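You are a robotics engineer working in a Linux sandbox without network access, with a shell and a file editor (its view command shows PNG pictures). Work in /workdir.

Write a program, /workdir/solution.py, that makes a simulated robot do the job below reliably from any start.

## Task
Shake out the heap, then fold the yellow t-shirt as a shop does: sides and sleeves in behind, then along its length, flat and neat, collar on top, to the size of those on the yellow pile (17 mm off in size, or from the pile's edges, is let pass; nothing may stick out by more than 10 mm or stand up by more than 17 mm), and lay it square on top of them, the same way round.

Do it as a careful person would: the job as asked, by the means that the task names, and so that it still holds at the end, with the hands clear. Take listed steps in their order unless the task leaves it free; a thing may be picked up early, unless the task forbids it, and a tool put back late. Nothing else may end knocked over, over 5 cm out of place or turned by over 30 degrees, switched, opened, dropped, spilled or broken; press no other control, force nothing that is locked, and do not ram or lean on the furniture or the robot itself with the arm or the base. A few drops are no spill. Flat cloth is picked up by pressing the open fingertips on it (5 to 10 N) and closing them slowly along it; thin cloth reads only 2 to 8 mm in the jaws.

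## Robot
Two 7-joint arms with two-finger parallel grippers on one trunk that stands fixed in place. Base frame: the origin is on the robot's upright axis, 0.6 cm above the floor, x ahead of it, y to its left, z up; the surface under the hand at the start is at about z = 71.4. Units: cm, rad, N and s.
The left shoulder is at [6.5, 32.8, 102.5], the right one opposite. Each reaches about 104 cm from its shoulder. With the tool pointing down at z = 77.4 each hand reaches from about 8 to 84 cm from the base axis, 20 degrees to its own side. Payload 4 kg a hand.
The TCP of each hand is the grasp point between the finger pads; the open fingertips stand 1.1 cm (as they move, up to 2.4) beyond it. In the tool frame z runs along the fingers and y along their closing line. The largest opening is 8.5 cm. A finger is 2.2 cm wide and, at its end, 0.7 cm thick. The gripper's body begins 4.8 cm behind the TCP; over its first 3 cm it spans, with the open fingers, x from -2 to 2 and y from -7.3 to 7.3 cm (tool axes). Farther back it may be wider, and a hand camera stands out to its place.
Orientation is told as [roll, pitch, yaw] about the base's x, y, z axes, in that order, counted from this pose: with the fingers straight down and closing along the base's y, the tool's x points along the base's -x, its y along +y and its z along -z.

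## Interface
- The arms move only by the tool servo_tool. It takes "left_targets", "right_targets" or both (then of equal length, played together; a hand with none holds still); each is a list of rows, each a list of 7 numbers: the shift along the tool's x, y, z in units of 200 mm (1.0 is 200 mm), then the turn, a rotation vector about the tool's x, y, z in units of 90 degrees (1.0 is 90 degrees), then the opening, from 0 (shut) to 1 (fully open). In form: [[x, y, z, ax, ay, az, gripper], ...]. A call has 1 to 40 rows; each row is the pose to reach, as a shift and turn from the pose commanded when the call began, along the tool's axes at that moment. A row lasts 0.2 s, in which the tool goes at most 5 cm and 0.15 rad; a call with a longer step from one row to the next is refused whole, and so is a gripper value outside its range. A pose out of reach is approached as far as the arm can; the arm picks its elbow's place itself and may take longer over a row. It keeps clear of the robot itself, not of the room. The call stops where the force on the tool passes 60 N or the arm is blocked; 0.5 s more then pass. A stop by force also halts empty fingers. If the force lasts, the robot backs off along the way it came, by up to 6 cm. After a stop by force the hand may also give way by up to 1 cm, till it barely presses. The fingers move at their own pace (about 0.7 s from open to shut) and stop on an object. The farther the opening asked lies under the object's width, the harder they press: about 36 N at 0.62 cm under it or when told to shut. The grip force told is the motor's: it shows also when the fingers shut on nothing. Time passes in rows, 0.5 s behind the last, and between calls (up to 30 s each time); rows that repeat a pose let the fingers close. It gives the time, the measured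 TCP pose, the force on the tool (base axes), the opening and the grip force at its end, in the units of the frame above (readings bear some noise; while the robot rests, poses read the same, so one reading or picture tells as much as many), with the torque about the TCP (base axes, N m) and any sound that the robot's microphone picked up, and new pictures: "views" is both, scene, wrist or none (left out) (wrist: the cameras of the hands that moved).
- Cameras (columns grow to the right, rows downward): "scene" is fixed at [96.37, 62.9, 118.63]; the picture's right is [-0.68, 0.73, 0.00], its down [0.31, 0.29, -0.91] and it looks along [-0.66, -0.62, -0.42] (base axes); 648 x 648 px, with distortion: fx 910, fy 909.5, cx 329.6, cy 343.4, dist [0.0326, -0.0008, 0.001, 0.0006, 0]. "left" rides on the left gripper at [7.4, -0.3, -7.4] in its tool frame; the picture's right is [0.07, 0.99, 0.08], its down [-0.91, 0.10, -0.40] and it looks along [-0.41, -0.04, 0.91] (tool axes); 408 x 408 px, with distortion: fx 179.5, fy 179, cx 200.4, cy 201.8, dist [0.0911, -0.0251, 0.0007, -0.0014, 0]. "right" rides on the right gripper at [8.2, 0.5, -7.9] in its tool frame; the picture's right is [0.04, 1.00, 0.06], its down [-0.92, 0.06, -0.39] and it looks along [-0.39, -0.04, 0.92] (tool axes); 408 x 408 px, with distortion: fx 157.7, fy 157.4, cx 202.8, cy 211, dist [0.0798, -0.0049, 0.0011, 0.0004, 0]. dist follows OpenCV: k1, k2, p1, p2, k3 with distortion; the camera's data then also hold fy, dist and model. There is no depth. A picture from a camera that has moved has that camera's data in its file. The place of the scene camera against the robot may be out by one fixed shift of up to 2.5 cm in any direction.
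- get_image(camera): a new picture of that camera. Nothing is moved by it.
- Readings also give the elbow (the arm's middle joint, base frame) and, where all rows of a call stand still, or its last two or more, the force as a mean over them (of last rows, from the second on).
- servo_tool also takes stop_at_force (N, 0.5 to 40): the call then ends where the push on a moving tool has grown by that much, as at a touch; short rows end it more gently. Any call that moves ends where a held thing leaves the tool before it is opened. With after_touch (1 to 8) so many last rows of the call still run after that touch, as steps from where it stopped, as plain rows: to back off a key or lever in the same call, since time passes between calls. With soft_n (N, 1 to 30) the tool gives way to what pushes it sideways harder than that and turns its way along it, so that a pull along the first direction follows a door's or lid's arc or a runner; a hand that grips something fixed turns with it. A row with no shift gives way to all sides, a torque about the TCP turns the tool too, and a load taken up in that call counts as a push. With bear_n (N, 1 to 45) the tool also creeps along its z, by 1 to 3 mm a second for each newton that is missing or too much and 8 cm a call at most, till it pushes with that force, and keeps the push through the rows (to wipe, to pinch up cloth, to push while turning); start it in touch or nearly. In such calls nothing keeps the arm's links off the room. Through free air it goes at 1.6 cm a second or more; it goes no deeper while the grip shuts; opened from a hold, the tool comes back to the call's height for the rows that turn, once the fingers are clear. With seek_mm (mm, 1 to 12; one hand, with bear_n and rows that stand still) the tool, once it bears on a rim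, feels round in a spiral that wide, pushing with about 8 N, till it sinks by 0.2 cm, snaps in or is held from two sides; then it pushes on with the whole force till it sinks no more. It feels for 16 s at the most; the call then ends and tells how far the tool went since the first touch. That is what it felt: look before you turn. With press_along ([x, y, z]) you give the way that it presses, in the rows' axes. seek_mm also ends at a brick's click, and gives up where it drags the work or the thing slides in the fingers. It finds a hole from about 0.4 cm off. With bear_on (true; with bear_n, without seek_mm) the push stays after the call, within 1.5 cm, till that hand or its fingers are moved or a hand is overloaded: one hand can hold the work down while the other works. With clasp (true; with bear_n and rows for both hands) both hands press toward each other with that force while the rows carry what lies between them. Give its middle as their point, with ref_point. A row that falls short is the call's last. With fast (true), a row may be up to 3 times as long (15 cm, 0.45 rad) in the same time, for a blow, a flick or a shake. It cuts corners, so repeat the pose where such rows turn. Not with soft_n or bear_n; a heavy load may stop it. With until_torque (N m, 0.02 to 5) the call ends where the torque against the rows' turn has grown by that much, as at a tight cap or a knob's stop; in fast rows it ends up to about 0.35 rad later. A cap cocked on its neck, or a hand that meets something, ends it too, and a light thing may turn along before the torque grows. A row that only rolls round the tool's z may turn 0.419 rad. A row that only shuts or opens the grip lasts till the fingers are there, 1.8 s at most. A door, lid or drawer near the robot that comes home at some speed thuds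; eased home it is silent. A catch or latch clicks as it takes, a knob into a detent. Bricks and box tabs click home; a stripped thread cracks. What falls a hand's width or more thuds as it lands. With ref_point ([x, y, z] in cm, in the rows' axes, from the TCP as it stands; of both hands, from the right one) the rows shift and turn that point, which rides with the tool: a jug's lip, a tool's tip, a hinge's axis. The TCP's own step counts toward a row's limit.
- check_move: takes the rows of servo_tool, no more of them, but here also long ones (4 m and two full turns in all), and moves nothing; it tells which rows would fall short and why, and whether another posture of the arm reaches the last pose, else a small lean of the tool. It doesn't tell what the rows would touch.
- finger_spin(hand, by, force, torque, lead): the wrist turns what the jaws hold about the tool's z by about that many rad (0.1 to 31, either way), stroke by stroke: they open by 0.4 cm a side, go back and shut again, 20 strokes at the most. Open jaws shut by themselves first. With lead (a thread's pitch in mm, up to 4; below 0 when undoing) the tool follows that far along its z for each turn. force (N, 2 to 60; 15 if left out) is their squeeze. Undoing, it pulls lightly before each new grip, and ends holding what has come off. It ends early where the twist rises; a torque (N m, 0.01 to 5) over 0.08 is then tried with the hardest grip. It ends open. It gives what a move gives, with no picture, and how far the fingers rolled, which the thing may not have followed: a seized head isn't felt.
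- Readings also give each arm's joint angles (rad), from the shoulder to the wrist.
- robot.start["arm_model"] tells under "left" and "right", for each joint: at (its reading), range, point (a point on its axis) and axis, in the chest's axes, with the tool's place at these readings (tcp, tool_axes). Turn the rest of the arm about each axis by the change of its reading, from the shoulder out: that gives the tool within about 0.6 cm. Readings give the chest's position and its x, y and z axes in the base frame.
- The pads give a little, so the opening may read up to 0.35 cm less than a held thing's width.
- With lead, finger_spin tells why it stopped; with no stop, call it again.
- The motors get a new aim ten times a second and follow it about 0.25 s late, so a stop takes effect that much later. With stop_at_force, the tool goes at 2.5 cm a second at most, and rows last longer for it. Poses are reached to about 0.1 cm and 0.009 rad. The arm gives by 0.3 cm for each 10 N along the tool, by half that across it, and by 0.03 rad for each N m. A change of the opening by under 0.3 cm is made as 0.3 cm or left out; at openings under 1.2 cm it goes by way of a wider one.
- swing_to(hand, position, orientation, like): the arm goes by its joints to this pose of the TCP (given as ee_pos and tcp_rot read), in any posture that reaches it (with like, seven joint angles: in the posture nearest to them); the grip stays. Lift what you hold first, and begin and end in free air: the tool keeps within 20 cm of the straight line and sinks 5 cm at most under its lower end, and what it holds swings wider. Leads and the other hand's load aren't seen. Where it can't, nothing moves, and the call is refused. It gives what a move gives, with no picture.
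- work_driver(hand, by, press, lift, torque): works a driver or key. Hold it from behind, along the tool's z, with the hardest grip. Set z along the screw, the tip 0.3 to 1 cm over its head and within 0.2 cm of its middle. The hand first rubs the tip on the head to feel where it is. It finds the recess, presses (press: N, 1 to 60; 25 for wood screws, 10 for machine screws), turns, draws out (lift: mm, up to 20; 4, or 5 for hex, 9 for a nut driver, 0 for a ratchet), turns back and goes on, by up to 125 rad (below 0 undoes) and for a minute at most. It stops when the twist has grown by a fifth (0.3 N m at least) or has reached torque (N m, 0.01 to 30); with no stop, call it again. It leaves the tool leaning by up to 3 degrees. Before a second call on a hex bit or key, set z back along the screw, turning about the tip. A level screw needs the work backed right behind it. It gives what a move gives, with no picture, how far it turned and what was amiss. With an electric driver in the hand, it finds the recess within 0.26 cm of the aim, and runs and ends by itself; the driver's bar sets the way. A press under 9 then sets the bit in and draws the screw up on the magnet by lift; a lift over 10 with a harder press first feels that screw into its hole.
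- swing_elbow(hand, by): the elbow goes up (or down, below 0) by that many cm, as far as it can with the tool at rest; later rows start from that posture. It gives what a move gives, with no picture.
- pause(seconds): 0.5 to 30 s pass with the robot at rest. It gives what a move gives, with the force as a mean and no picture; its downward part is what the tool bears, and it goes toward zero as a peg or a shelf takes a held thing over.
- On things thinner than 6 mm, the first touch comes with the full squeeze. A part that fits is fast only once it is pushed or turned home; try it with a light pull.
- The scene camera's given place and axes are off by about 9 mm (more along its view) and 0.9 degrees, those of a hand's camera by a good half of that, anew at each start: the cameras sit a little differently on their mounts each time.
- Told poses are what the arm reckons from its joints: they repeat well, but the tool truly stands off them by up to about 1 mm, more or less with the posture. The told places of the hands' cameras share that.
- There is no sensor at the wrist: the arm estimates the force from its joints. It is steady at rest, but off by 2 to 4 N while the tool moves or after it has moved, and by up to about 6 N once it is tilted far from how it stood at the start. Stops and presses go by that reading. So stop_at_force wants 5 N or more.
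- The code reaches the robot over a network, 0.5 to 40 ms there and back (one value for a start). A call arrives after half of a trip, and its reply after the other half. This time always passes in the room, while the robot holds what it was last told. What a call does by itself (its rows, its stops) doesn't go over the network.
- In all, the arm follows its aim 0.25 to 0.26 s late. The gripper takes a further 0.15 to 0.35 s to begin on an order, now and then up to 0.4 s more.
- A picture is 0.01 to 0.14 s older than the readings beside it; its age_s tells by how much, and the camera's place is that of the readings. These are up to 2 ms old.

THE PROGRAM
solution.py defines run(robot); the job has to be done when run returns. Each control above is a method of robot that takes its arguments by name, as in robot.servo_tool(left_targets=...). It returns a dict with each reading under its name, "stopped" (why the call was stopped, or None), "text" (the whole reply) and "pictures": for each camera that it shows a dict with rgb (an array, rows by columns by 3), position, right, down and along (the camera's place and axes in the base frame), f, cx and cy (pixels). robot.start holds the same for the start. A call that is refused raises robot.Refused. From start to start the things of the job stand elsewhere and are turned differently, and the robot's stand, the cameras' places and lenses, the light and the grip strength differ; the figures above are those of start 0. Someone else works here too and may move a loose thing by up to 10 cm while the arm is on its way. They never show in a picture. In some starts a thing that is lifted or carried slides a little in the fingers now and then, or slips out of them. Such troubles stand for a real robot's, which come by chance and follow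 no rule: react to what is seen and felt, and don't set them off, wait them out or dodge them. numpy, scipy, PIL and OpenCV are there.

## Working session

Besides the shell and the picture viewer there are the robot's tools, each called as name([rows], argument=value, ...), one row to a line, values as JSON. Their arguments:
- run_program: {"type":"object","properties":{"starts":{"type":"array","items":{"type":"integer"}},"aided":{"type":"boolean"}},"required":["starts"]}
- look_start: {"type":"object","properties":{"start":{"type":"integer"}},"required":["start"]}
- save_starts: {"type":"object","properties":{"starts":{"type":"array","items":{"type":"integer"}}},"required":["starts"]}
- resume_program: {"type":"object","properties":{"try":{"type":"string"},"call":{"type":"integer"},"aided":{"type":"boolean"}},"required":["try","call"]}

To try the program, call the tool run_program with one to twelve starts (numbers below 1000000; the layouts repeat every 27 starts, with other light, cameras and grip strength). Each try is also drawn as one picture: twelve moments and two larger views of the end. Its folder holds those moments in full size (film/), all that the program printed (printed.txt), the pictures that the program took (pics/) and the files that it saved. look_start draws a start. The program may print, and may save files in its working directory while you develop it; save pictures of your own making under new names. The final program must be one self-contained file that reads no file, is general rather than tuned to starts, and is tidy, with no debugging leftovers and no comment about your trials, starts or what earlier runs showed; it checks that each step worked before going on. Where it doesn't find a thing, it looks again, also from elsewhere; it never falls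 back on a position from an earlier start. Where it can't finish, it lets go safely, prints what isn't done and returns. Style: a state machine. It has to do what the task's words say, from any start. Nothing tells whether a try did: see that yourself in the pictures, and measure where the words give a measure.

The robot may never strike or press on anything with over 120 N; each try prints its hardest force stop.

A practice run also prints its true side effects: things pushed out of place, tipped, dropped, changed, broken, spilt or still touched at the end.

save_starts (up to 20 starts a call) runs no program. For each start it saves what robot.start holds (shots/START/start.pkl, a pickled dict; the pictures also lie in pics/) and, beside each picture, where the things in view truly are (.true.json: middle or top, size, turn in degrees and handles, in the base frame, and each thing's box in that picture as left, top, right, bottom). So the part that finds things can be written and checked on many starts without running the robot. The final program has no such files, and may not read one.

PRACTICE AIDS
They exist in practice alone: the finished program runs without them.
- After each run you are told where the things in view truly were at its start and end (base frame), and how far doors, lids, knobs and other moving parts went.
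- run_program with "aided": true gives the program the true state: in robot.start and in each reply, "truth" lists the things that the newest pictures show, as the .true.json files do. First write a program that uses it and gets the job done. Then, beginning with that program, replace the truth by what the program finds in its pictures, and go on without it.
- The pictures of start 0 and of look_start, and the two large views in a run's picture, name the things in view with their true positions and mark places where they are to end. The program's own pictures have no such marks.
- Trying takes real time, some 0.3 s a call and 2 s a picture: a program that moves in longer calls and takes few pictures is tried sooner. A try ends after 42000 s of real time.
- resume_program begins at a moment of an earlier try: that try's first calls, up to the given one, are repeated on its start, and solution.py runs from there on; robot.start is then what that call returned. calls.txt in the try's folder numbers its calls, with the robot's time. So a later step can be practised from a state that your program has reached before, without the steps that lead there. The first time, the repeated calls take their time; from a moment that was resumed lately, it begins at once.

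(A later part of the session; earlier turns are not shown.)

run_program(starts=[192,195,198,200,203,206,208,212,213,218,221,237])

```text
start 192: the program ran to its end; ended at 390 s after 182 calls; force stops 0; side effects: none; picture: runs/033_start192/film.png
truly, at the start (base frame, cm): yellow t-shirt middle [62.3, 23.3, 75.6], its own corners (two of the hem, then the upper outer ends) [[64.6, 28.0, 72.8], [65.9, 23.0, 72.9], [63.0, 16.7, 72.7], [55.6, 27.5, 72.7]], the middle of its top edge [62.1, 17.9, 75.4], 19% lying open; folded yellow t-shirt middle [61.0, -15.4, 75.8], turned -59.0 degrees; folded yellow t-shirt middle [60.6, -15.6, 73.6], turned -62.0 degrees; welcome tray middle [59.4, 63.2, 73.8], turned -89.0 degrees
truly, at the end (base frame, cm): yellow t-shirt middle [60.0, -15.6, 78.2], its own corners (two of the hem, then the upper outer ends) [[64.8, -5.9, 78.1], [72.2, -15.7, 77.7], [61.7, -10.2, 78.7], [64.8, -13.2, 78.5]], the middle of its top edge [69.2, -9.9, 77.0], 28% lying open; welcome tray middle [59.4, 63.2, 73.8], turned -89.0 degrees; folded yellow t-shirt middle [61.0, -15.4, 75.8], turned -59.0 degrees; folded yellow t-shirt middle [60.6, -15.6, 73.6], turned -62.0 degrees
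    0 s: survey
   81 s: sort_out
   85 s: pick_up
   93 s: shake_out
  141 s: spread
  162 s: sort_out
  166 s: lift_by_tips
  180 s: spread
  202 s: sort_out
  207 s: lift_by_hem
  237 s: sort_out
  242 s: fold_first_side
  271 s: fold_second_side
  305 s: fold_length
  344 s: stack
  377 s: check
         22.8 x 18.8 cm, 0.8 over the pile's edges, sticks out by 0.6, stands up by 0.7
  388 s: finish
Done: the shirt lies folded on the pile.

start 195: the program ran to its end; ended at 684 s after 312 calls; force stops 0; side effects: none; picture: runs/033_start195/film.png
truly, at the start (base frame, cm): yellow t-shirt middle [63.0, 19.2, 74.7], its own corners (two of the hem, then the upper outer ends) [[66.0, 21.6, 71.6], [66.9, 18.7, 73.3], [57.5, 14.7, 71.6], [74.7, 14.3, 71.6]], the middle of its top edge [62.3, 11.1, 72.0], 22% lying open; folded yellow t-shirt middle [68.2, -18.0, 74.6], turned -95.0 degrees; folded yellow t-shirt middle [68.0, -18.1, 72.4], turned -98.0 degrees; welcome tray middle [51.9, 66.8, 72.6], turned -80.0 degrees
truly, at the end (base frame, cm): yellow t-shirt middle [66.9, -18.0, 77.0], its own corners (two of the hem, then the upper outer ends) [[76.2, -15.5, 77.0], [75.1, -22.8, 76.7], [71.5, -12.9, 77.5], [70.7, -20.0, 76.4]], the middle of its top edge [77.6, -19.3, 75.8], 28% lying open; welcome tray middle [51.9, 66.8, 72.6], turned -80.0 degrees; folded yellow t-shirt middle [68.2, -18.0, 74.6], turned -95.0 degrees
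    0 s: survey
   79 s: sort_out
   83 s: pick_up
   96 s: shake_out
  148 s: spread
  169 s: sort_out
  173 s: lift_by_hem
  203 s: sort_out
  208 s: fold_first_side
  233 s: fold_second_side
  265 s: fold_length
  289 s: stack
  321 s: check
         23.2 x 18.4 cm, 0.6 over the pile's edges, sticks out by 0.9, stands up by 0.4
  331 s: take_back
         the shirt didn't lie neatly on the pile
  342 s: recover
  351 s: sort_out
  355 s: pick_up
  367 s: shake_out
  413 s: spread
  432 s: sort_out
  437 s: lift_by_tips
  451 s: spread
  472 s: sort_out
  477 s: lift_by_hem
  507 s: change_corners
  520 s: lift_by_hem
  550 s: sort_out
  555 s: fold_first_side
  582 s: fold_second_side
  615 s: fold_length
  640 s: stack
  674 s: check
         22.8 x 18.5 cm, 0.5 over the pile's edges, sticks out by 0.5, stands up by 0.6
  682 s: finish
Done: the shirt lies folded on the pile.

start 198: the program ran to its end; ended at 718 s after 333 calls; force stops 0; side effects: none; picture: runs/033_start198/film.png
truly, at the start (base frame, cm): yellow t-shirt middle [64.7, 12.3, 74.5], its own corners (two of the hem, then the upper outer ends) [[62.3, 5.9, 71.8], [65.1, 10.6, 73.3], [71.8, 3.2, 71.8], [58.0, 23.7, 71.8]], the middle of its top edge [72.5, 13.0, 72.0], 24% lying open; folded yellow t-shirt middle [57.9, -26.3, 74.8], turned -104.0 degrees; welcome tray middle [58.8, 53.5, 72.9], turned -98.0 degrees; folded yellow t-shirt middle [57.7, -26.4, 72.7], turned -106.0 degrees; brandy flask middle [81.0, 49.5, 76.6], turned -117.0 degrees; brandy flask middle [79.6, 57.6, 76.6], turned -89.0 degrees; brandy flask middle [86.1, 56.6, 76.6], turned -93.0 degrees; brandy flask middle [89.5, 51.3, 76.6], turned -83.0 degrees
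truly, at the end (base frame, cm): yellow t-shirt middle [57.0, -26.2, 77.1], its own corners (two of the hem, then the upper outer ends) [[67.6, -23.6, 77.1], [66.6, -32.9, 76.4], [61.5, -32.4, 77.0], [60.1, -28.9, 76.3]], the middle of its top edge [67.3, -29.0, 76.0], 27% lying open; welcome tray middle [58.8, 53.5, 72.9], turned -98.0 degrees; folded yellow t-shirt middle [57.9, -26.3, 74.8], turned -104.0 degrees; folded yellow t-shirt middle [57.7, -26.4, 72.7], turned -106.0 degrees
    0 s: survey
   82 s: sort_out
   86 s: pick_up
   99 s: shake_out
  148 s: spread
  168 s: sort_out
  172 s: lift_by_tips
  186 s: spread
  207 s: sort_out
  211 s: lift_by_hem
  240 s: sort_out
  245 s: fold_first_side
  276 s: fold_second_side
  304 s: fold_length
  331 s: stack
  365 s: check
         23.3 x 18.7 cm, 1.6 over the pile's edges, sticks out by 0.5, stands up by 1.0
  374 s: take_back
         the shirt didn't lie neatly on the pile
  387 s: recover
  397 s: sort_out
  401 s: pick_up
  414 s: shake_out
  464 s: spread
  482 s: sort_out
  487 s: lift_by_tips
  502 s: spread
  520 s: sort_out
  524 s: lift_by_hem
  554 s: change_corners
  559 s: lift_by_hem
  591 s: sort_out
  595 s: fold_first_side
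  621 s: fold_second_side
  654 s: fold_length
  677 s: stack
  708 s: check
         22.7 x 18.6 cm, 0.4 over the pile's edges, sticks out by 0.3, stands up by 0.5
  716 s: finish
Done: the shirt lies folded on the pile.

start 200: the program ran to its end; ended at 449 s after 232 calls; force stops 0; side effects: none; picture: runs/033_start200/film.png
truly, at the start (base frame, cm): yellow t-shirt middle [59.0, 11.2, 75.3], its own corners (two of the hem, then the upper outer ends) [[60.7, 22.2, 72.5], [59.0, 16.3, 72.5], [61.4, 3.6, 72.5], [49.3, 13.2, 72.5]], the middle of its top edge [61.9, 4.1, 74.1], 22% lying open; folded yellow t-shirt middle [67.1, -21.1, 75.5], turned -94.0 degrees; folded yellow t-shirt middle [66.9, -21.0, 73.3], turned -96.0 degrees; welcome tray middle [58.0, 54.5, 73.5], turned -86.0 degrees
truly, at the end (base frame, cm): yellow t-shirt middle [65.9, -21.3, 77.7], its own corners (two of the hem, then the upper outer ends) [[76.2, -19.8, 77.3], [75.8, -26.0, 77.1], [70.7, -18.8, 77.8], [69.4, -25.4, 77.5]], the middle of its top edge [76.8, -22.7, 76.8], 26% lying open; welcome tray middle [58.0, 54.5, 73.5], turned -86.0 degrees; folded yellow t-shirt middle [67.1, -21.1, 75.5], turned -94.0 degrees
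    0 s: survey
   80 s: sort_out
   84 s: pick_up
  103 s: shake_out
  152 s: spread
  171 s: sort_out
  176 s: pick_up
  186 s: shake_out
  236 s: spread
  257 s: sort_out
  261 s: lift_by_tips
  271 s: spread
  291 s: sort_out
  295 s: lift_by_hem
  325 s: sort_out
  330 s: fold_first_side
  353 s: fold_second_side
  384 s: fold_length
  403 s: stack
  437 s: check
         22.7 x 18.2 cm, 0.8 over the pile's edges, sticks out by 0.7, stands up by 0.9
  447 s: finish
Done: the shirt lies folded on the pile.

start 203: the program ran to its end; ended at 759 s after 349 calls; force stops 0; side effects: none; picture: runs/033_start203/film.png
truly, at the start (base frame, cm): yellow t-shirt middle [64.9, 28.2, 73.6], its own corners (two of the hem, then the upper outer ends) [[69.1, 31.9, 71.3], [65.3, 30.2, 71.4], [57.7, 34.9, 71.2], [71.5, 20.2, 71.2]], the middle of its top edge [55.0, 26.7, 71.7], 25% lying open; welcome tray middle [56.3, 68.4, 72.3], turned -87.0 degrees; folded yellow t-shirt middle [67.9, -8.0, 74.2], turned -101.0 degrees; brandy flask middle [75.5, 63.2, 76.0], turned -86.0 degrees; folded yellow t-shirt middle [67.7, -7.7, 72.1], turned -104.0 degrees
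truly, at the end (base frame, cm): yellow t-shirt middle [67.3, -7.9, 76.7], its own corners (two of the hem, then the upper outer ends) [[75.4, -6.7, 76.0], [75.5, -15.2, 75.9], [72.8, -4.4, 78.2], [74.5, -7.6, 78.0]], the middle of its top edge [78.6, -10.4, 75.4], 29% lying open; welcome tray middle [56.3, 68.4, 72.3], turned -87.0 degrees
    0 s: survey
   77 s: sort_out
   82 s: pick_up
   94 s: shake_out
  150 s: spread
  171 s: sort_out
  176 s: lift_by_hem
  209 s: sort_out
  214 s: fold_first_side
  236 s: fold_second_side
  268 s: fold_length
  291 s: stack
  323 s: check
         24.6 x 18.4 cm, 1.4 over the pile's edges, sticks out by 1.1, stands up by 0.9
  331 s: take_back
         the shirt didn't lie neatly on the pile
  342 s: recover
  352 s: sort_out
  356 s: pick_up
  365 s: shake_out
  413 s: spread
  434 s: sort_out
  439 s: pick_up
  447 s: shake_out
  492 s: spread
  512 s: sort_out
  516 s: lift_by_hem
  544 s: sort_out
  549 s: lift_by_hem
  577 s: change_corners
  590 s: lift_by_hem
  622 s: sort_out
  626 s: fold_first_side
  648 s: fold_second_side
  691 s: fold_length
  718 s: stack
  747 s: check
         24.1 x 18.4 cm, 0.6 over the pile's edges, sticks out by 0.4, stands up by 1.1
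  757 s: finish
Done: the shirt lies folded on the pile.

start 206: the program ran to its end; ended at 368 s after 181 calls; force stops 0; side effects: none; picture: runs/033_start206/film.png
truly, at the start (base frame, cm): yellow t-shirt middle [59.0, 24.7, 75.6], its own corners (two of the hem, then the upper outer ends) [[71.9, 26.4, 72.8], [57.6, 22.8, 72.8], [53.6, 25.2, 72.8], [58.5, 17.2, 72.8]], the middle of its top edge [52.9, 20.3, 72.9], 22% lying open; welcome tray middle [55.8, 68.7, 73.9], turned -91.0 degrees; brandy flask middle [75.5, 63.6, 77.6], turned -86.0 degrees
truly, at the end (base frame, cm): yellow t-shirt middle [69.3, -13.7, 78.1], its own corners (two of the hem, then the upper outer ends) [[77.3, -4.3, 77.0], [77.3, -15.0, 78.0], [72.2, -10.5, 78.4], [75.0, -17.0, 78.4]], the middle of its top edge [81.3, -12.2, 77.0], 29% lying open; welcome tray middle [55.8, 68.7, 73.9], turned -91.0 degrees
    0 s: survey
   77 s: sort_out
   81 s: pick_up
   90 s: shake_out
  140 s: spread
  162 s: sort_out
  166 s: lift_by_tips
  181 s: spread
  203 s: sort_out
  207 s: lift_by_hem
  240 s: sort_out
  245 s: fold_first_side
  270 s: fold_second_side
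  301 s: fold_length
  324 s: stack
  356 s: check
         23.5 x 18.6 cm, 0.9 over the pile's edges, sticks out by 0.7, stands up by 0.8
  366 s: finish
Done: the shirt lies folded on the pile.

start 208: the program ran to its end; ended at 1737 s after 784 calls; force stops 0; side effects: none; picture: runs/033_start208/film.png
truly, at the start (base frame, cm): yellow t-shirt middle [68.6, 20.6, 74.6], its own corners (two of the hem, then the upper outer ends) [[65.1, 23.0, 72.3], [68.5, 28.4, 72.4], [76.6, 27.6, 73.3], [70.9, 18.7, 72.3]], the middle of its top edge [71.0, 19.8, 77.6], 22% lying open; folded yellow t-shirt middle [62.7, -18.7, 75.3], turned -99.0 degrees; folded yellow t-shirt middle [62.6, -18.5, 73.2], turned -101.0 degrees; welcome tray middle [67.7, 54.8, 73.4], turned -98.0 degrees
truly, at the end (base frame, cm): yellow t-shirt middle [60.9, -18.1, 77.6], its own corners (two of the hem, then the upper outer ends) [[71.8, -12.8, 77.5], [69.5, -23.0, 76.7], [65.1, -14.0, 77.9], [63.4, -22.0, 78.5]], the middle of its top edge [72.0, -18.4, 76.5], 26% lying open; folded yellow t-shirt middle [62.6, -18.8, 75.3], turned -99.0 degrees; welcome tray middle [67.7, 54.8, 73.4], turned -98.0 degrees
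    0 s: survey
   78 s: sort_out
   82 s: pick_up
   91 s: shake_out
  144 s: spread
  165 s: sort_out
  169 s: pick_up_by_cuff
  184 s: shake_out
  232 s: spread
  252 s: sort_out
  257 s: lift_by_tips
  271 s: spread
  292 s: sort_out
  297 s: lift_by_tips
  313 s: spread
  335 s: sort_out
  340 s: lift_by_tips
  353 s: spread
  374 s: sort_out
  378 s: lift_by_hem
  408 s: change_corners
  412 s: lift_by_hem
  445 s: sort_out
  449 s: fold_first_side
  472 s: fold_second_side
         the second side doesn't lie neatly
  506 s: recover
  507 s: sort_out
  509 s: pick_up
  517 s: shake_out
  563 s: spread
  584 s: sort_out
  588 s: lift_by_tips
  602 s: spread
  620 s: sort_out
  624 s: lift_by_tips
  637 s: spread
  656 s: sort_out
  660 s: lift_by_hem
  703 s: sort_out
  707 s: lift_by_hem
  738 s: sort_out
  743 s: fold_first_side
  766 s: fold_second_side
  794 s: fold_length
  822 s: stack
  854 s: check
         23.3 x 18.1 cm, 1.1 over the pile's edges, sticks out by 1.3, stands up by 1.2
  862 s: take_back
         the shirt didn't lie neatly on the pile
  870 s: recover
  881 s: sort_out
  886 s: pick_up
  899 s: shake_out
  951 s: spread
  972 s: sort_out
  976 s: lift_by_hem
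 1006 s: sort_out
 1010 s: fold_first_side
         the first side doesn't lie neatly
 1036 s: recover
 1037 s: sort_out
 1039 s: pick_up
 1053 s: shake_out
 1104 s: spread
 1125 s: sort_out
 1131 s: lift_by_tips
 1146 s: spread
 1165 s: sort_out
 1169 s: lift_by_hem
 1203 s: sort_out
 1208 s: lift_by_hem
 1240 s: change_corners
 1261 s: lift_by_hem
 1293 s: sort_out
 1297 s: lift_by_hem
 1330 s: sort_out
 1336 s: fold_first_side
         the first side doesn't lie neatly
 1367 s: recover
 1369 s: sort_out
 1371 s: pick_up
 1383 s: shake_out
 1436 s: spread
 1456 s: sort_out
 1460 s: pick_up_by_cuff
 1474 s: shake_out
 1522 s: spread
 1542 s: sort_out
 1546 s: lift_by_tips
 1560 s: spread
 1579 s: sort_out
 1584 s: lift_by_hem
 1612 s: sort_out
 1617 s: fold_first_side
 1645 s: fold_second_side
 1671 s: fold_length
 1692 s: stack
 1725 s: check
         22.7 x 17.2 cm, 1.0 over the pile's edges, sticks out by 0.5, stands up by 0.6
 1734 s: finish
Done: the shirt lies folded on the pile.

start 212: the program ran to its end; ended at 807 s after 365 calls; force stops 0; side effects: none; picture: runs/033_start212/film.png
truly, at the start (base frame, cm): yellow t-shirt middle [61.5, 16.7, 75.1], its own corners (two of the hem, then the upper outer ends) [[63.0, 23.8, 72.0], [63.0, 20.3, 72.0], [60.5, 15.1, 72.0], [51.9, 21.6, 72.0]], the middle of its top edge [64.2, 10.3, 72.0], 20% lying open; folded yellow t-shirt middle [55.0, -28.4, 75.0], turned -100.0 degrees; folded yellow t-shirt middle [54.9, -28.1, 72.9], turned -102.0 degrees; welcome tray middle [70.7, 53.9, 73.1], turned -104.0 degrees
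truly, at the end (base frame, cm): yellow t-shirt middle [54.0, -27.9, 77.2], its own corners (two of the hem, then the upper outer ends) [[64.3, -24.9, 76.6], [62.5, -35.4, 76.7], [59.2, -26.2, 77.6], [58.7, -28.3, 77.1]], the middle of its top edge [64.9, -28.7, 76.2], 28% lying open; folded yellow t-shirt middle [55.0, -28.5, 75.0], turned -100.0 degrees; folded yellow t-shirt middle [54.9, -28.1, 72.9], turned -102.0 degrees; welcome tray middle [70.7, 53.9, 73.1], turned -104.0 degrees
    0 s: survey
   79 s: sort_out
   83 s: pick_up
   93 s: shake_out
  144 s: spread
  164 s: sort_out
  169 s: pick_up_by_cuff
  181 s: shake_out
  228 s: spread
  250 s: sort_out
  254 s: lift_by_tips
  268 s: spread
  288 s: sort_out
  292 s: lift_by_hem
  323 s: sort_out
  328 s: fold_first_side
  354 s: fold_second_side
  385 s: fold_length
  409 s: stack
  445 s: check
         23.4 x 18.3 cm, 0.8 over the pile's edges, sticks out by 1.0, stands up by 1.1
  455 s: take_back
         the shirt didn't lie neatly on the pile
  468 s: recover
  477 s: sort_out
  481 s: pick_up
  494 s: shake_out
  543 s: spread
  562 s: sort_out
  566 s: lift_by_hem
  600 s: sort_out
  604 s: lift_by_hem
  637 s: change_corners
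  654 s: lift_by_hem
  684 s: sort_out
  688 s: fold_first_side
  715 s: fold_second_side
  741 s: fold_length
  765 s: stack
  797 s: check
         23.3 x 18.8 cm, 0.6 over the pile's edges, sticks out by 0.5, stands up by 0.6
  804 s: finish
Done: the shirt lies folded on the pile.

start 213: the program ran to its end; ended at 1132 s after 505 calls; force stops 0; side effects: none; picture: runs/033_start213/film.png
truly, at the start (base frame, cm): yellow t-shirt middle [69.2, 16.9, 75.6], its own corners (two of the hem, then the upper outer ends) [[64.5, 11.4, 73.0], [68.7, 17.0, 76.0], [73.2, 6.0, 72.9], [63.0, 23.0, 72.9]], the middle of its top edge [75.6, 10.9, 73.2], 19% lying open; folded yellow t-shirt middle [61.9, -22.1, 75.9], turned -69.0 degrees; folded yellow t-shirt middle [61.4, -22.2, 73.8], turned -71.0 degrees; welcome tray middle [68.5, 54.9, 74.0], turned -99.0 degrees
truly, at the end (base frame, cm): yellow t-shirt middle [61.4, -22.4, 78.2], its own corners (two of the hem, then the upper outer ends) [[67.6, -13.1, 77.7], [70.5, -20.4, 78.2], [66.0, -19.0, 79.7], [67.1, -24.7, 78.1]], the middle of its top edge [71.7, -19.0, 77.3], 28% lying open; folded yellow t-shirt middle [61.8, -22.0, 75.9], turned -69.0 degrees; folded yellow t-shirt middle [61.4, -22.1, 73.8], turned -71.0 degrees; welcome tray middle [68.5, 54.9, 74.0], turned -99.0 degrees
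    0 s: survey
   79 s: sort_out
   82 s: pick_up
   94 s: shake_out
  147 s: spread
  168 s: sort_out
  172 s: lift_by_tips
  185 s: spread
  203 s: sort_out
  208 s: lift_by_hem
  238 s: sort_out
  243 s: lift_by_hem
  278 s: change_corners
  282 s: lift_by_hem
  313 s: sort_out
  317 s: fold_first_side
  342 s: fold_second_side
  372 s: fold_length
  398 s: stack
  430 s: check
         22.7 x 17.9 cm, 1.0 over the pile's edges, sticks out by 0.9, stands up by 0.8
  438 s: take_back
         the shirt didn't lie neatly on the pile
  450 s: recover
  458 s: sort_out
  463 s: pick_up
  475 s: shake_out
  526 s: spread
  547 s: sort_out
  555 s: lift_by_tips
  570 s: spread
  590 s: sort_out
  595 s: lift_by_tips
  627 s: spread
  650 s: sort_out
  655 s: lift_by_tips
  673 s: spread
  694 s: sort_out
  699 s: lift_by_hem
  730 s: sort_out
  734 s: lift_by_hem
  764 s: change_corners
  776 s: lift_by_hem
  805 s: sort_out
  812 s: lift_by_hem
  844 s: sort_out
  848 s: pick_up
  862 s: shake_out
  910 s: spread
  931 s: sort_out
  935 s: lift_by_tips
  950 s: spread
  968 s: sort_out
  973 s: lift_by_hem
 1004 s: sort_out
 1009 s: fold_first_side
 1036 s: fold_second_side
 1065 s: fold_length
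 1085 s: stack
 1122 s: check
         22.9 x 18.4 cm, 0.4 over the pile's edges, sticks out by 0.6, stands up by 0.7
 1131 s: finish
Done: the shirt lies folded on the pile.

start 218: the program ran to its end; ended at 831 s after 376 calls; force stops 0; side effects: none; picture: runs/033_start218/film.png
truly, at the start (base frame, cm): yellow t-shirt middle [54.2, 41.7, 75.6], its own corners (two of the hem, then the upper outer ends) [[51.4, 39.6, 72.9], [51.6, 42.4, 73.3], [50.5, 52.4, 73.8], [62.4, 38.9, 72.9]], the middle of its top edge [54.8, 44.7, 78.8], 19% lying open; welcome tray middle [43.5, 76.7, 74.0], turned -74.0 degrees; brandy flask middle [64.6, 72.1, 77.7], turned -67.0 degrees
truly, at the end (base frame, cm): yellow t-shirt middle [71.1, 5.1, 78.3], its own corners (two of the hem, then the upper outer ends) [[78.0, 10.3, 77.9], [80.1, 5.4, 78.2], [79.1, 4.1, 78.5], [75.2, 10.1, 79.1]], the middle of its top edge [81.4, 9.2, 78.0], 27% lying open; welcome tray middle [43.5, 76.7, 74.0], turned -74.0 degrees
    0 s: survey
   76 s: sort_out
   80 s: pick_up
   86 s: shake_out
  141 s: spread
  162 s: sort_out
  167 s: pick_up_by_cuff
  180 s: shake_out
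  228 s: spread
  249 s: sort_out
  253 s: lift_by_hem
  283 s: sort_out
  288 s: lift_by_hem
  317 s: change_corners
  330 s: lift_by_hem
  363 s: sort_out
  368 s: fold_first_side
  394 s: fold_second_side
  420 s: fold_length
  446 s: stack
  480 s: check
         22.7 x 17.3 cm, 0.1 over the pile's edges, sticks out by 0.4, stands up by 1.1
  489 s: take_back
         the shirt didn't lie neatly on the pile
  498 s: recover
  506 s: sort_out
  509 s: pick_up
  521 s: shake_out
  572 s: spread
  593 s: sort_out
  597 s: lift_by_tips
  612 s: spread
  632 s: sort_out
  636 s: lift_by_hem
  665 s: change_corners
  670 s: lift_by_hem
  704 s: sort_out
  708 s: fold_first_side
  730 s: fold_second_side
  758 s: fold_length
  784 s: stack
  818 s: check
         23.0 x 17.5 cm, 0.2 over the pile's edges, sticks out by 0.4, stands up by 0.8
  827 s: finish
Done: the shirt lies folded on the pile.

start 221: the program ran to its end; ended at 820 s after 387 calls; force stops 0; side effects: none; picture: runs/033_start221/film.png
truly, at the start (base frame, cm): yellow t-shirt middle [70.7, -23.9, 75.7], its own corners (two of the hem, then the upper outer ends) [[65.6, -23.6, 72.7], [70.1, -21.1, 75.4], [71.0, -34.3, 72.7], [66.8, -17.8, 72.7]], the middle of its top edge [77.7, -30.6, 73.1], 18% lying open; folded yellow t-shirt middle [43.8, -45.8, 75.7], turned -95.0 degrees; folded yellow t-shirt middle [43.4, -45.6, 73.6], turned -98.0 degrees
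truly, at the end (base frame, cm): yellow t-shirt middle [42.2, -45.9, 78.0], its own corners (two of the hem, then the upper outer ends) [[52.2, -39.5, 77.7], [50.0, -52.0, 78.2], [48.8, -52.0, 78.8], [45.8, -47.1, 77.1]], the middle of its top edge [53.5, -45.4, 76.9], 29% lying open; folded yellow t-shirt middle [43.8, -45.8, 75.7], turned -95.0 degrees; folded yellow t-shirt middle [43.4, -45.6, 73.6], turned -98.0 degrees
    0 s: survey
   85 s: sort_out
   89 s: pick_up
   98 s: shake_out
  148 s: spread
  171 s: sort_out
  176 s: lift_by_hem
  210 s: sort_out
  215 s: fold_first_side
  237 s: fold_second_side
  258 s: fold_length
  284 s: stack
  316 s: check
         22.5 x 18.3 cm, 1.3 over the pile's edges, sticks out by 0.7, stands up by 0.7
  325 s: take_back
         the shirt didn't lie neatly on the pile
  333 s: recover
  342 s: sort_out
  344 s: pick_up
  376 s: shake_out
  422 s: spread
  442 s: sort_out
  445 s: pick_up_by_cuff
  455 s: shake_out
  505 s: spread
  527 s: sort_out
  532 s: pick_up
  541 s: shake_out
  592 s: spread
  612 s: sort_out
  617 s: lift_by_hem
  647 s: change_corners
  653 s: lift_by_hem
  685 s: sort_out
  690 s: fold_first_side
  716 s: fold_second_side
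  744 s: fold_length
  770 s: stack
  808 s: check
         23.2 x 19.0 cm, 0.6 over the pile's edges, sticks out by 0.5, stands up by 0.9
  818 s: finish
Done: the shirt lies folded on the pile.

start 237: the program ran to its end; ended at 333 s after 163 calls; force stops 0; side effects: none; picture: runs/033_start237/film.png
truly, at the start (base frame, cm): yellow t-shirt middle [64.5, 31.1, 74.9], its own corners (two of the hem, then the upper outer ends) [[67.8, 33.0, 71.8], [65.5, 38.1, 71.7], [59.3, 30.9, 71.7], [68.7, 23.2, 72.3]], the middle of its top edge [67.8, 23.2, 71.9], 18% lying open; welcome tray middle [47.6, 74.2, 72.8], turned -78.0 degrees; brandy flask middle [67.9, 69.3, 76.5], turned -106.0 degrees; brandy flask middle [67.4, 78.9, 76.5], turned -47.0 degrees
truly, at the end (base frame, cm): yellow t-shirt middle [72.5, 3.8, 77.1], its own corners (two of the hem, then the upper outer ends) [[80.5, 3.1, 78.2], [79.2, -4.5, 76.6], [78.9, 7.2, 77.6], [74.5, -1.5, 76.7]], the middle of its top edge [83.1, 0.5, 76.0], 28% lying open; welcome tray middle [47.6, 74.2, 72.8], turned -78.0 degrees
    0 s: survey
   78 s: sort_out
   82 s: pick_up
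   89 s: shake_out
  141 s: spread
  163 s: sort_out
  167 s: lift_by_hem
  198 s: sort_out
  203 s: fold_first_side
  229 s: fold_second_side
  260 s: fold_length
  287 s: stack
  322 s: check
         22.8 x 18.2 cm, 0.7 over the pile's edges, sticks out by 0.6, stands up by 0.8
  329 s: finish
Done: the shirt lies folded on the pile.
```

```bash
cd /workdir && md5sum solution.py && ls runs | tail -15 && cat tools/verify.py && python3 tools/verify.py runs/033_start{192,195,198,200,203,206}
```

```text
bc5d16e64762f77e65882b3f93031384  solution.py
033_start212
033_start213
033_start218
033_start221
033_start237
mock_start10
mock_start13
mock_start17
mock_start19
mock_start22
mock_start24
mock_start25
mock_start5
mock_start6
mock_start7
# independent look at unaided runs: pile before / after, rectified, with the pile's outline
import sys,glob,json,runpy,re,numpy as np,cv2
from PIL import Image
S=runpy.run_path('/workdir/old/solution_029.py'); globals().update({k:v for k,v in S.items() if not k.startswith('__')})
def load(f,eyes):
    p=json.load(open(f[:-3]+'json')); p['rgb']=np.array(Image.open(f).convert('RGB')); h=f[:-4].split('_')[-1]
    A=np.array([p['right'],p['down'],p['along']]).T
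    T=A@np.array([[0,1,0],[-.92,0,-.39],[-.39,0,.92]])
    return View(p,eyes[h],T)
def survey(d):
    eyes={h:Eye() for h in HANDS}; fs=[f for f in sorted(glob.glob(d+'/pics/*.png'),key=lambda f:int(f.split('/')[-1].split('_')[0])) if '/000_' not in f and 'scene' not in f]
    sight=[]; pile=None; z=75.4
    for f in fs[:12]:
        v=load(f,eyes)
        for sp in find_prints(v,pile.origin if pile else (60,-15),60 if pile else 100,z):
            pile=Frame.matching(PRINT_SPOTS,sp); learn_colours(v,pile,z); sight.append(Sighting(v,sp,v.pixels(np.c_[sp,[z]*3]))); v.f=f
    sp,z=calibrate(sight,z); return eyes,fs,Frame.matching(PRINT_SPOTS,sp),z,[s.view.f for s in sight]
if __name__=='__main__':
  T=[]
  for d in sys.argv[1:]:
    eyes,fs,P,z,sf=survey(d)
    before=min((load(f,eyes) for f in sf),key=lambda v:np.linalg.norm(v.position[:2]-P.origin)/(v.position[2]-z))
    V=[load(f,eyes) for f in fs[-3:]]
    G=Grid(P.origin,(30,26),1/14,P.angle)
    B0=find_cloth(before,P.origin,z-.5,None); B=find_cloth(V[0],P.origin,z+2,None)
    b0,*s0=B0.box(P.angle); b1,*s1=B.box(P.angle)
    print(d[-8:],'pile %.1fx%.1f'%tuple(s0),'shirt %.1fx%.1f'%tuple(s1),'off',P.into(b1.origin).round(1),'turn %.1f'%np.degrees(b1.angle-P.angle))
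    for v,zz,t in((before,z-.5,'before'),(V[0],z+2,'after')):
        im=G.draw(v,zz,v.rgb)[0].copy()
        cv2.polylines(im,[G.to_cells(P.out(rectangle(22.9,18.9))).round().astype('i4')],True,(0,0,255),1)
        cv2.putText(im,d[-3:]+' '+t,(4,14),0,.5,(255,255,255),1); T.append(im)
  while len(T)%4: T.append(0*T[0])
  Image.fromarray(np.vstack([np.hstack(T[i:i+4]) for i in range(0,len(T),4)])).save('/workdir/view/a.png')
start192 pile 22.0x17.8 shirt 22.8x18.8 off [-0.2  0. ] turn 0.9
start195 pile 22.1x17.8 shirt 22.9x18.5 off [-0.5 -0. ] turn 0.3
start198 pile 22.0x17.8 shirt 22.6x18.5 off [-0.2  0.1] turn 1.5
start200 pile 22.2x17.6 shirt 22.7x18.2 off [-0.3 -0.2] turn -1.9
start203 pile 22.6x17.4 shirt 24.1x18.5 off [ 0.1 -0.1] turn -1.6
start206 pile 22.0x17.9 shirt 23.4x18.6 off [0.2 0. ] turn 1.7
```

View /workdir/view/a.png

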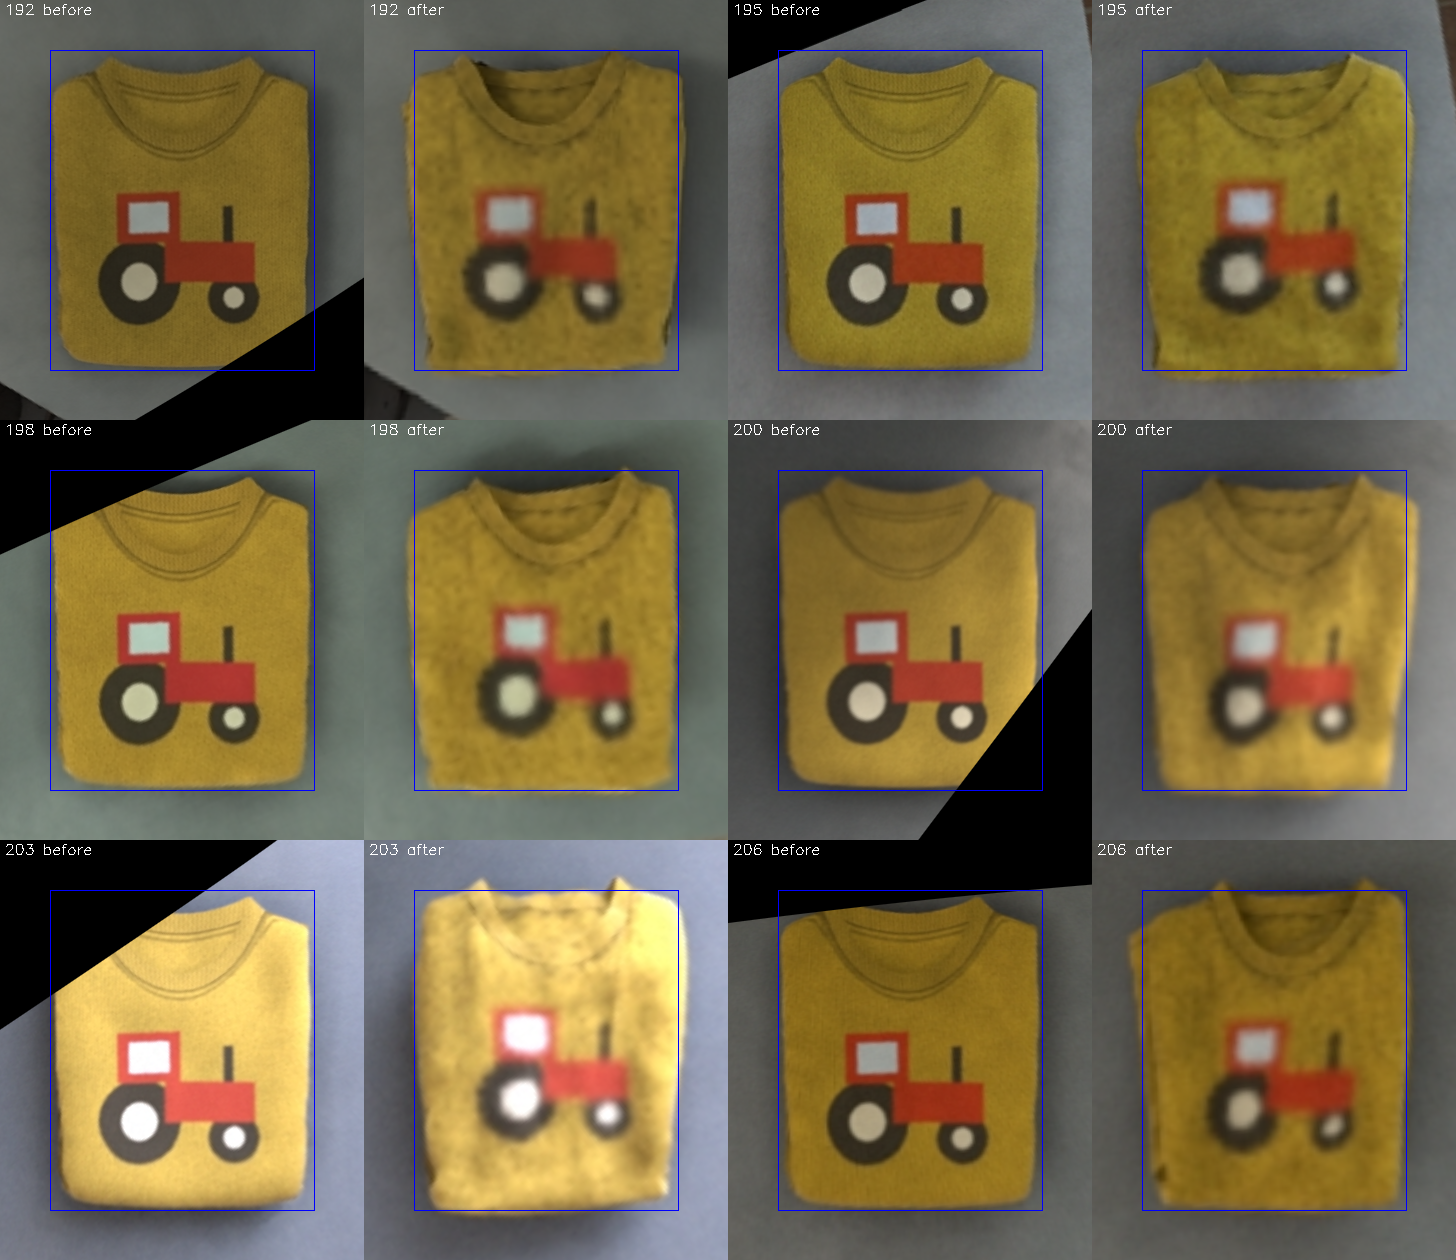

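```bash
cd /workdir && python3 tools/verify.py runs/033_start{208,212,213,218,221,237}; cat tools/lens.py tools/front.py; ls runs/033_start206 runs/033_start206/film
```

```text
start208 pile 22.0x17.8 shirt 22.7x17.2 off [-0.9  0.3] turn 2.1
start212 pile 22.6x17.2 shirt 23.3x18.8 off [-0.1  0.3] turn 0.7
start213 pile 21.9x17.7 shirt 22.8x18.4 off [ 0.2 -0.3] turn 1.6
start218 pile 22.0x17.8 shirt 23.0x17.5 off [-0.3 -0.2] turn -2.2
start221 pile 22.0x17.9 shirt 23.4x19.1 off [-0.7 -0.1] turn 0.6
start237 pile 22.0x17.7 shirt 22.8x18.2 off [0.1 0.1] turn -3.5
exec(open('/workdir/tools/creases.py').read().rsplit("if __name__",1)[0])
T=[]
for d in sys.argv[1:]:
  eyes,fs,P,z,sf=survey(d); ts,st=timeline(d,fs)
  for k,(t,s) in enumerate(st):
    if s!='fold_length' or st[k+1][1]!='stack': continue
    i=np.searchsorted(ts,t+.6)-1; B0=blot(fs[i-2],eyes,P,z,.3); F=B0.hem()[1]
    B=blot(fs[i],eyes,P,z,.9); Sx,L,W=B.box(F.angle); x=Sx.into(B.outline)[:,0]
    hem=np.mean([Sx.into(l[np.argmax(B.inside(l)>0)])[0] for l in (Sx.out(np.linspace((-30,s*(W/2-3.6)),(0,s*(W/2-3.6)),300)) for s in(1,-1))])
    H=Frame(Sx.out((hem,0)),Sx.angle)
    B2=blot(fs[i+2],eyes,P,z,1.5); Pk,l,w=B2.box(F.angle); x2=H.into(B2.outline)[:,0]
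    out=[d[-3:],int(t),'dur',st[k+1][0]-t,'strip %.1f x %.1f'%(x.max()-hem,W),'fold at %.1f end %.1f packet %.1f x %.1f turn %.1f ex %.1f'%(x2.min(),x2.max(),l,w,np.degrees(Pk.angle-Sx.angle),B2.excess(Pk,l,w))]
    if st[k+2][1]=='check':
        B3=find_cloth(load(fs[i+3],eyes),P.origin,z+2,None); x3=Frame(B3.grid.middle(B3.inked),P.angle).into(B3.outline)[:,0]; y3=P.into(B3.outline)[:,1]; out+=['front %.1f med %.1f rear %.1f'%(x3.max(),np.median(x3[(x3>0)&(abs(y3)<6)]),x3.min())]
    print(*out,'fill %.3f'%(B2.area/l/w))
    v=load(fs[i+2],eyes); G=Grid(H.out((32,0)),(32,32),32/365,H.angle); im=G.draw(v,z-2.1,v.rgb)[0]; im=np.clip(im*(125/max(np.median(im[im.sum(2)>0]),1)),0,255).astype('u1'); cv2.putText(im,d[-3:]+' %d'%t,(4,14),0,.5,(255,255,255),1); T.append(im)
while len(T)%4: T.append(0*T[0])
Image.fromarray(np.vstack([np.hstack(T[i:i+4]) for i in range(0,len(T),4)])).save('/workdir/view/a.png')
exec(open('/workdir/tools/verify.py').read().split("if __name__")[0])
for d in sys.argv[1:]:
    eyes,fs,P,z,sf=survey(d); v=load(fs[-3],eyes); B=find_cloth(v,P.origin,z+2,None); t,*size=B.box(P.angle)
    m=B.grid.middle(B.inked); x,y=Frame(m,t.angle).into(B.outline).T; y=y+t.into(m)[1]
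    print(d[-3:],'print',P.into(m).round(1),'front %.1f rear %.1f'%(x.max(),x.min()),'prof',[round(float(x[(abs(y-k)<.5)].max()),1) for k in(-8,-7,-5,-3,0,3,5,7,8)],'wmax %.1f'%np.ptp(y),'wmean %.1f'%size[1],'wrear %.1f'%np.ptp(y[x<x.min()+3]))
runs/033_start206:
calls.txt
film
film.png
pics
printed.txt
solution.py

runs/033_start206/film:
00_0s.png
01_22s.png
02_48s.png
03_66s.png
04_86s.png
05_114s.png
06_139s.png
07_181s.png
08_214s.png
09_258s.png
10_323s.png
11_368s.png
```

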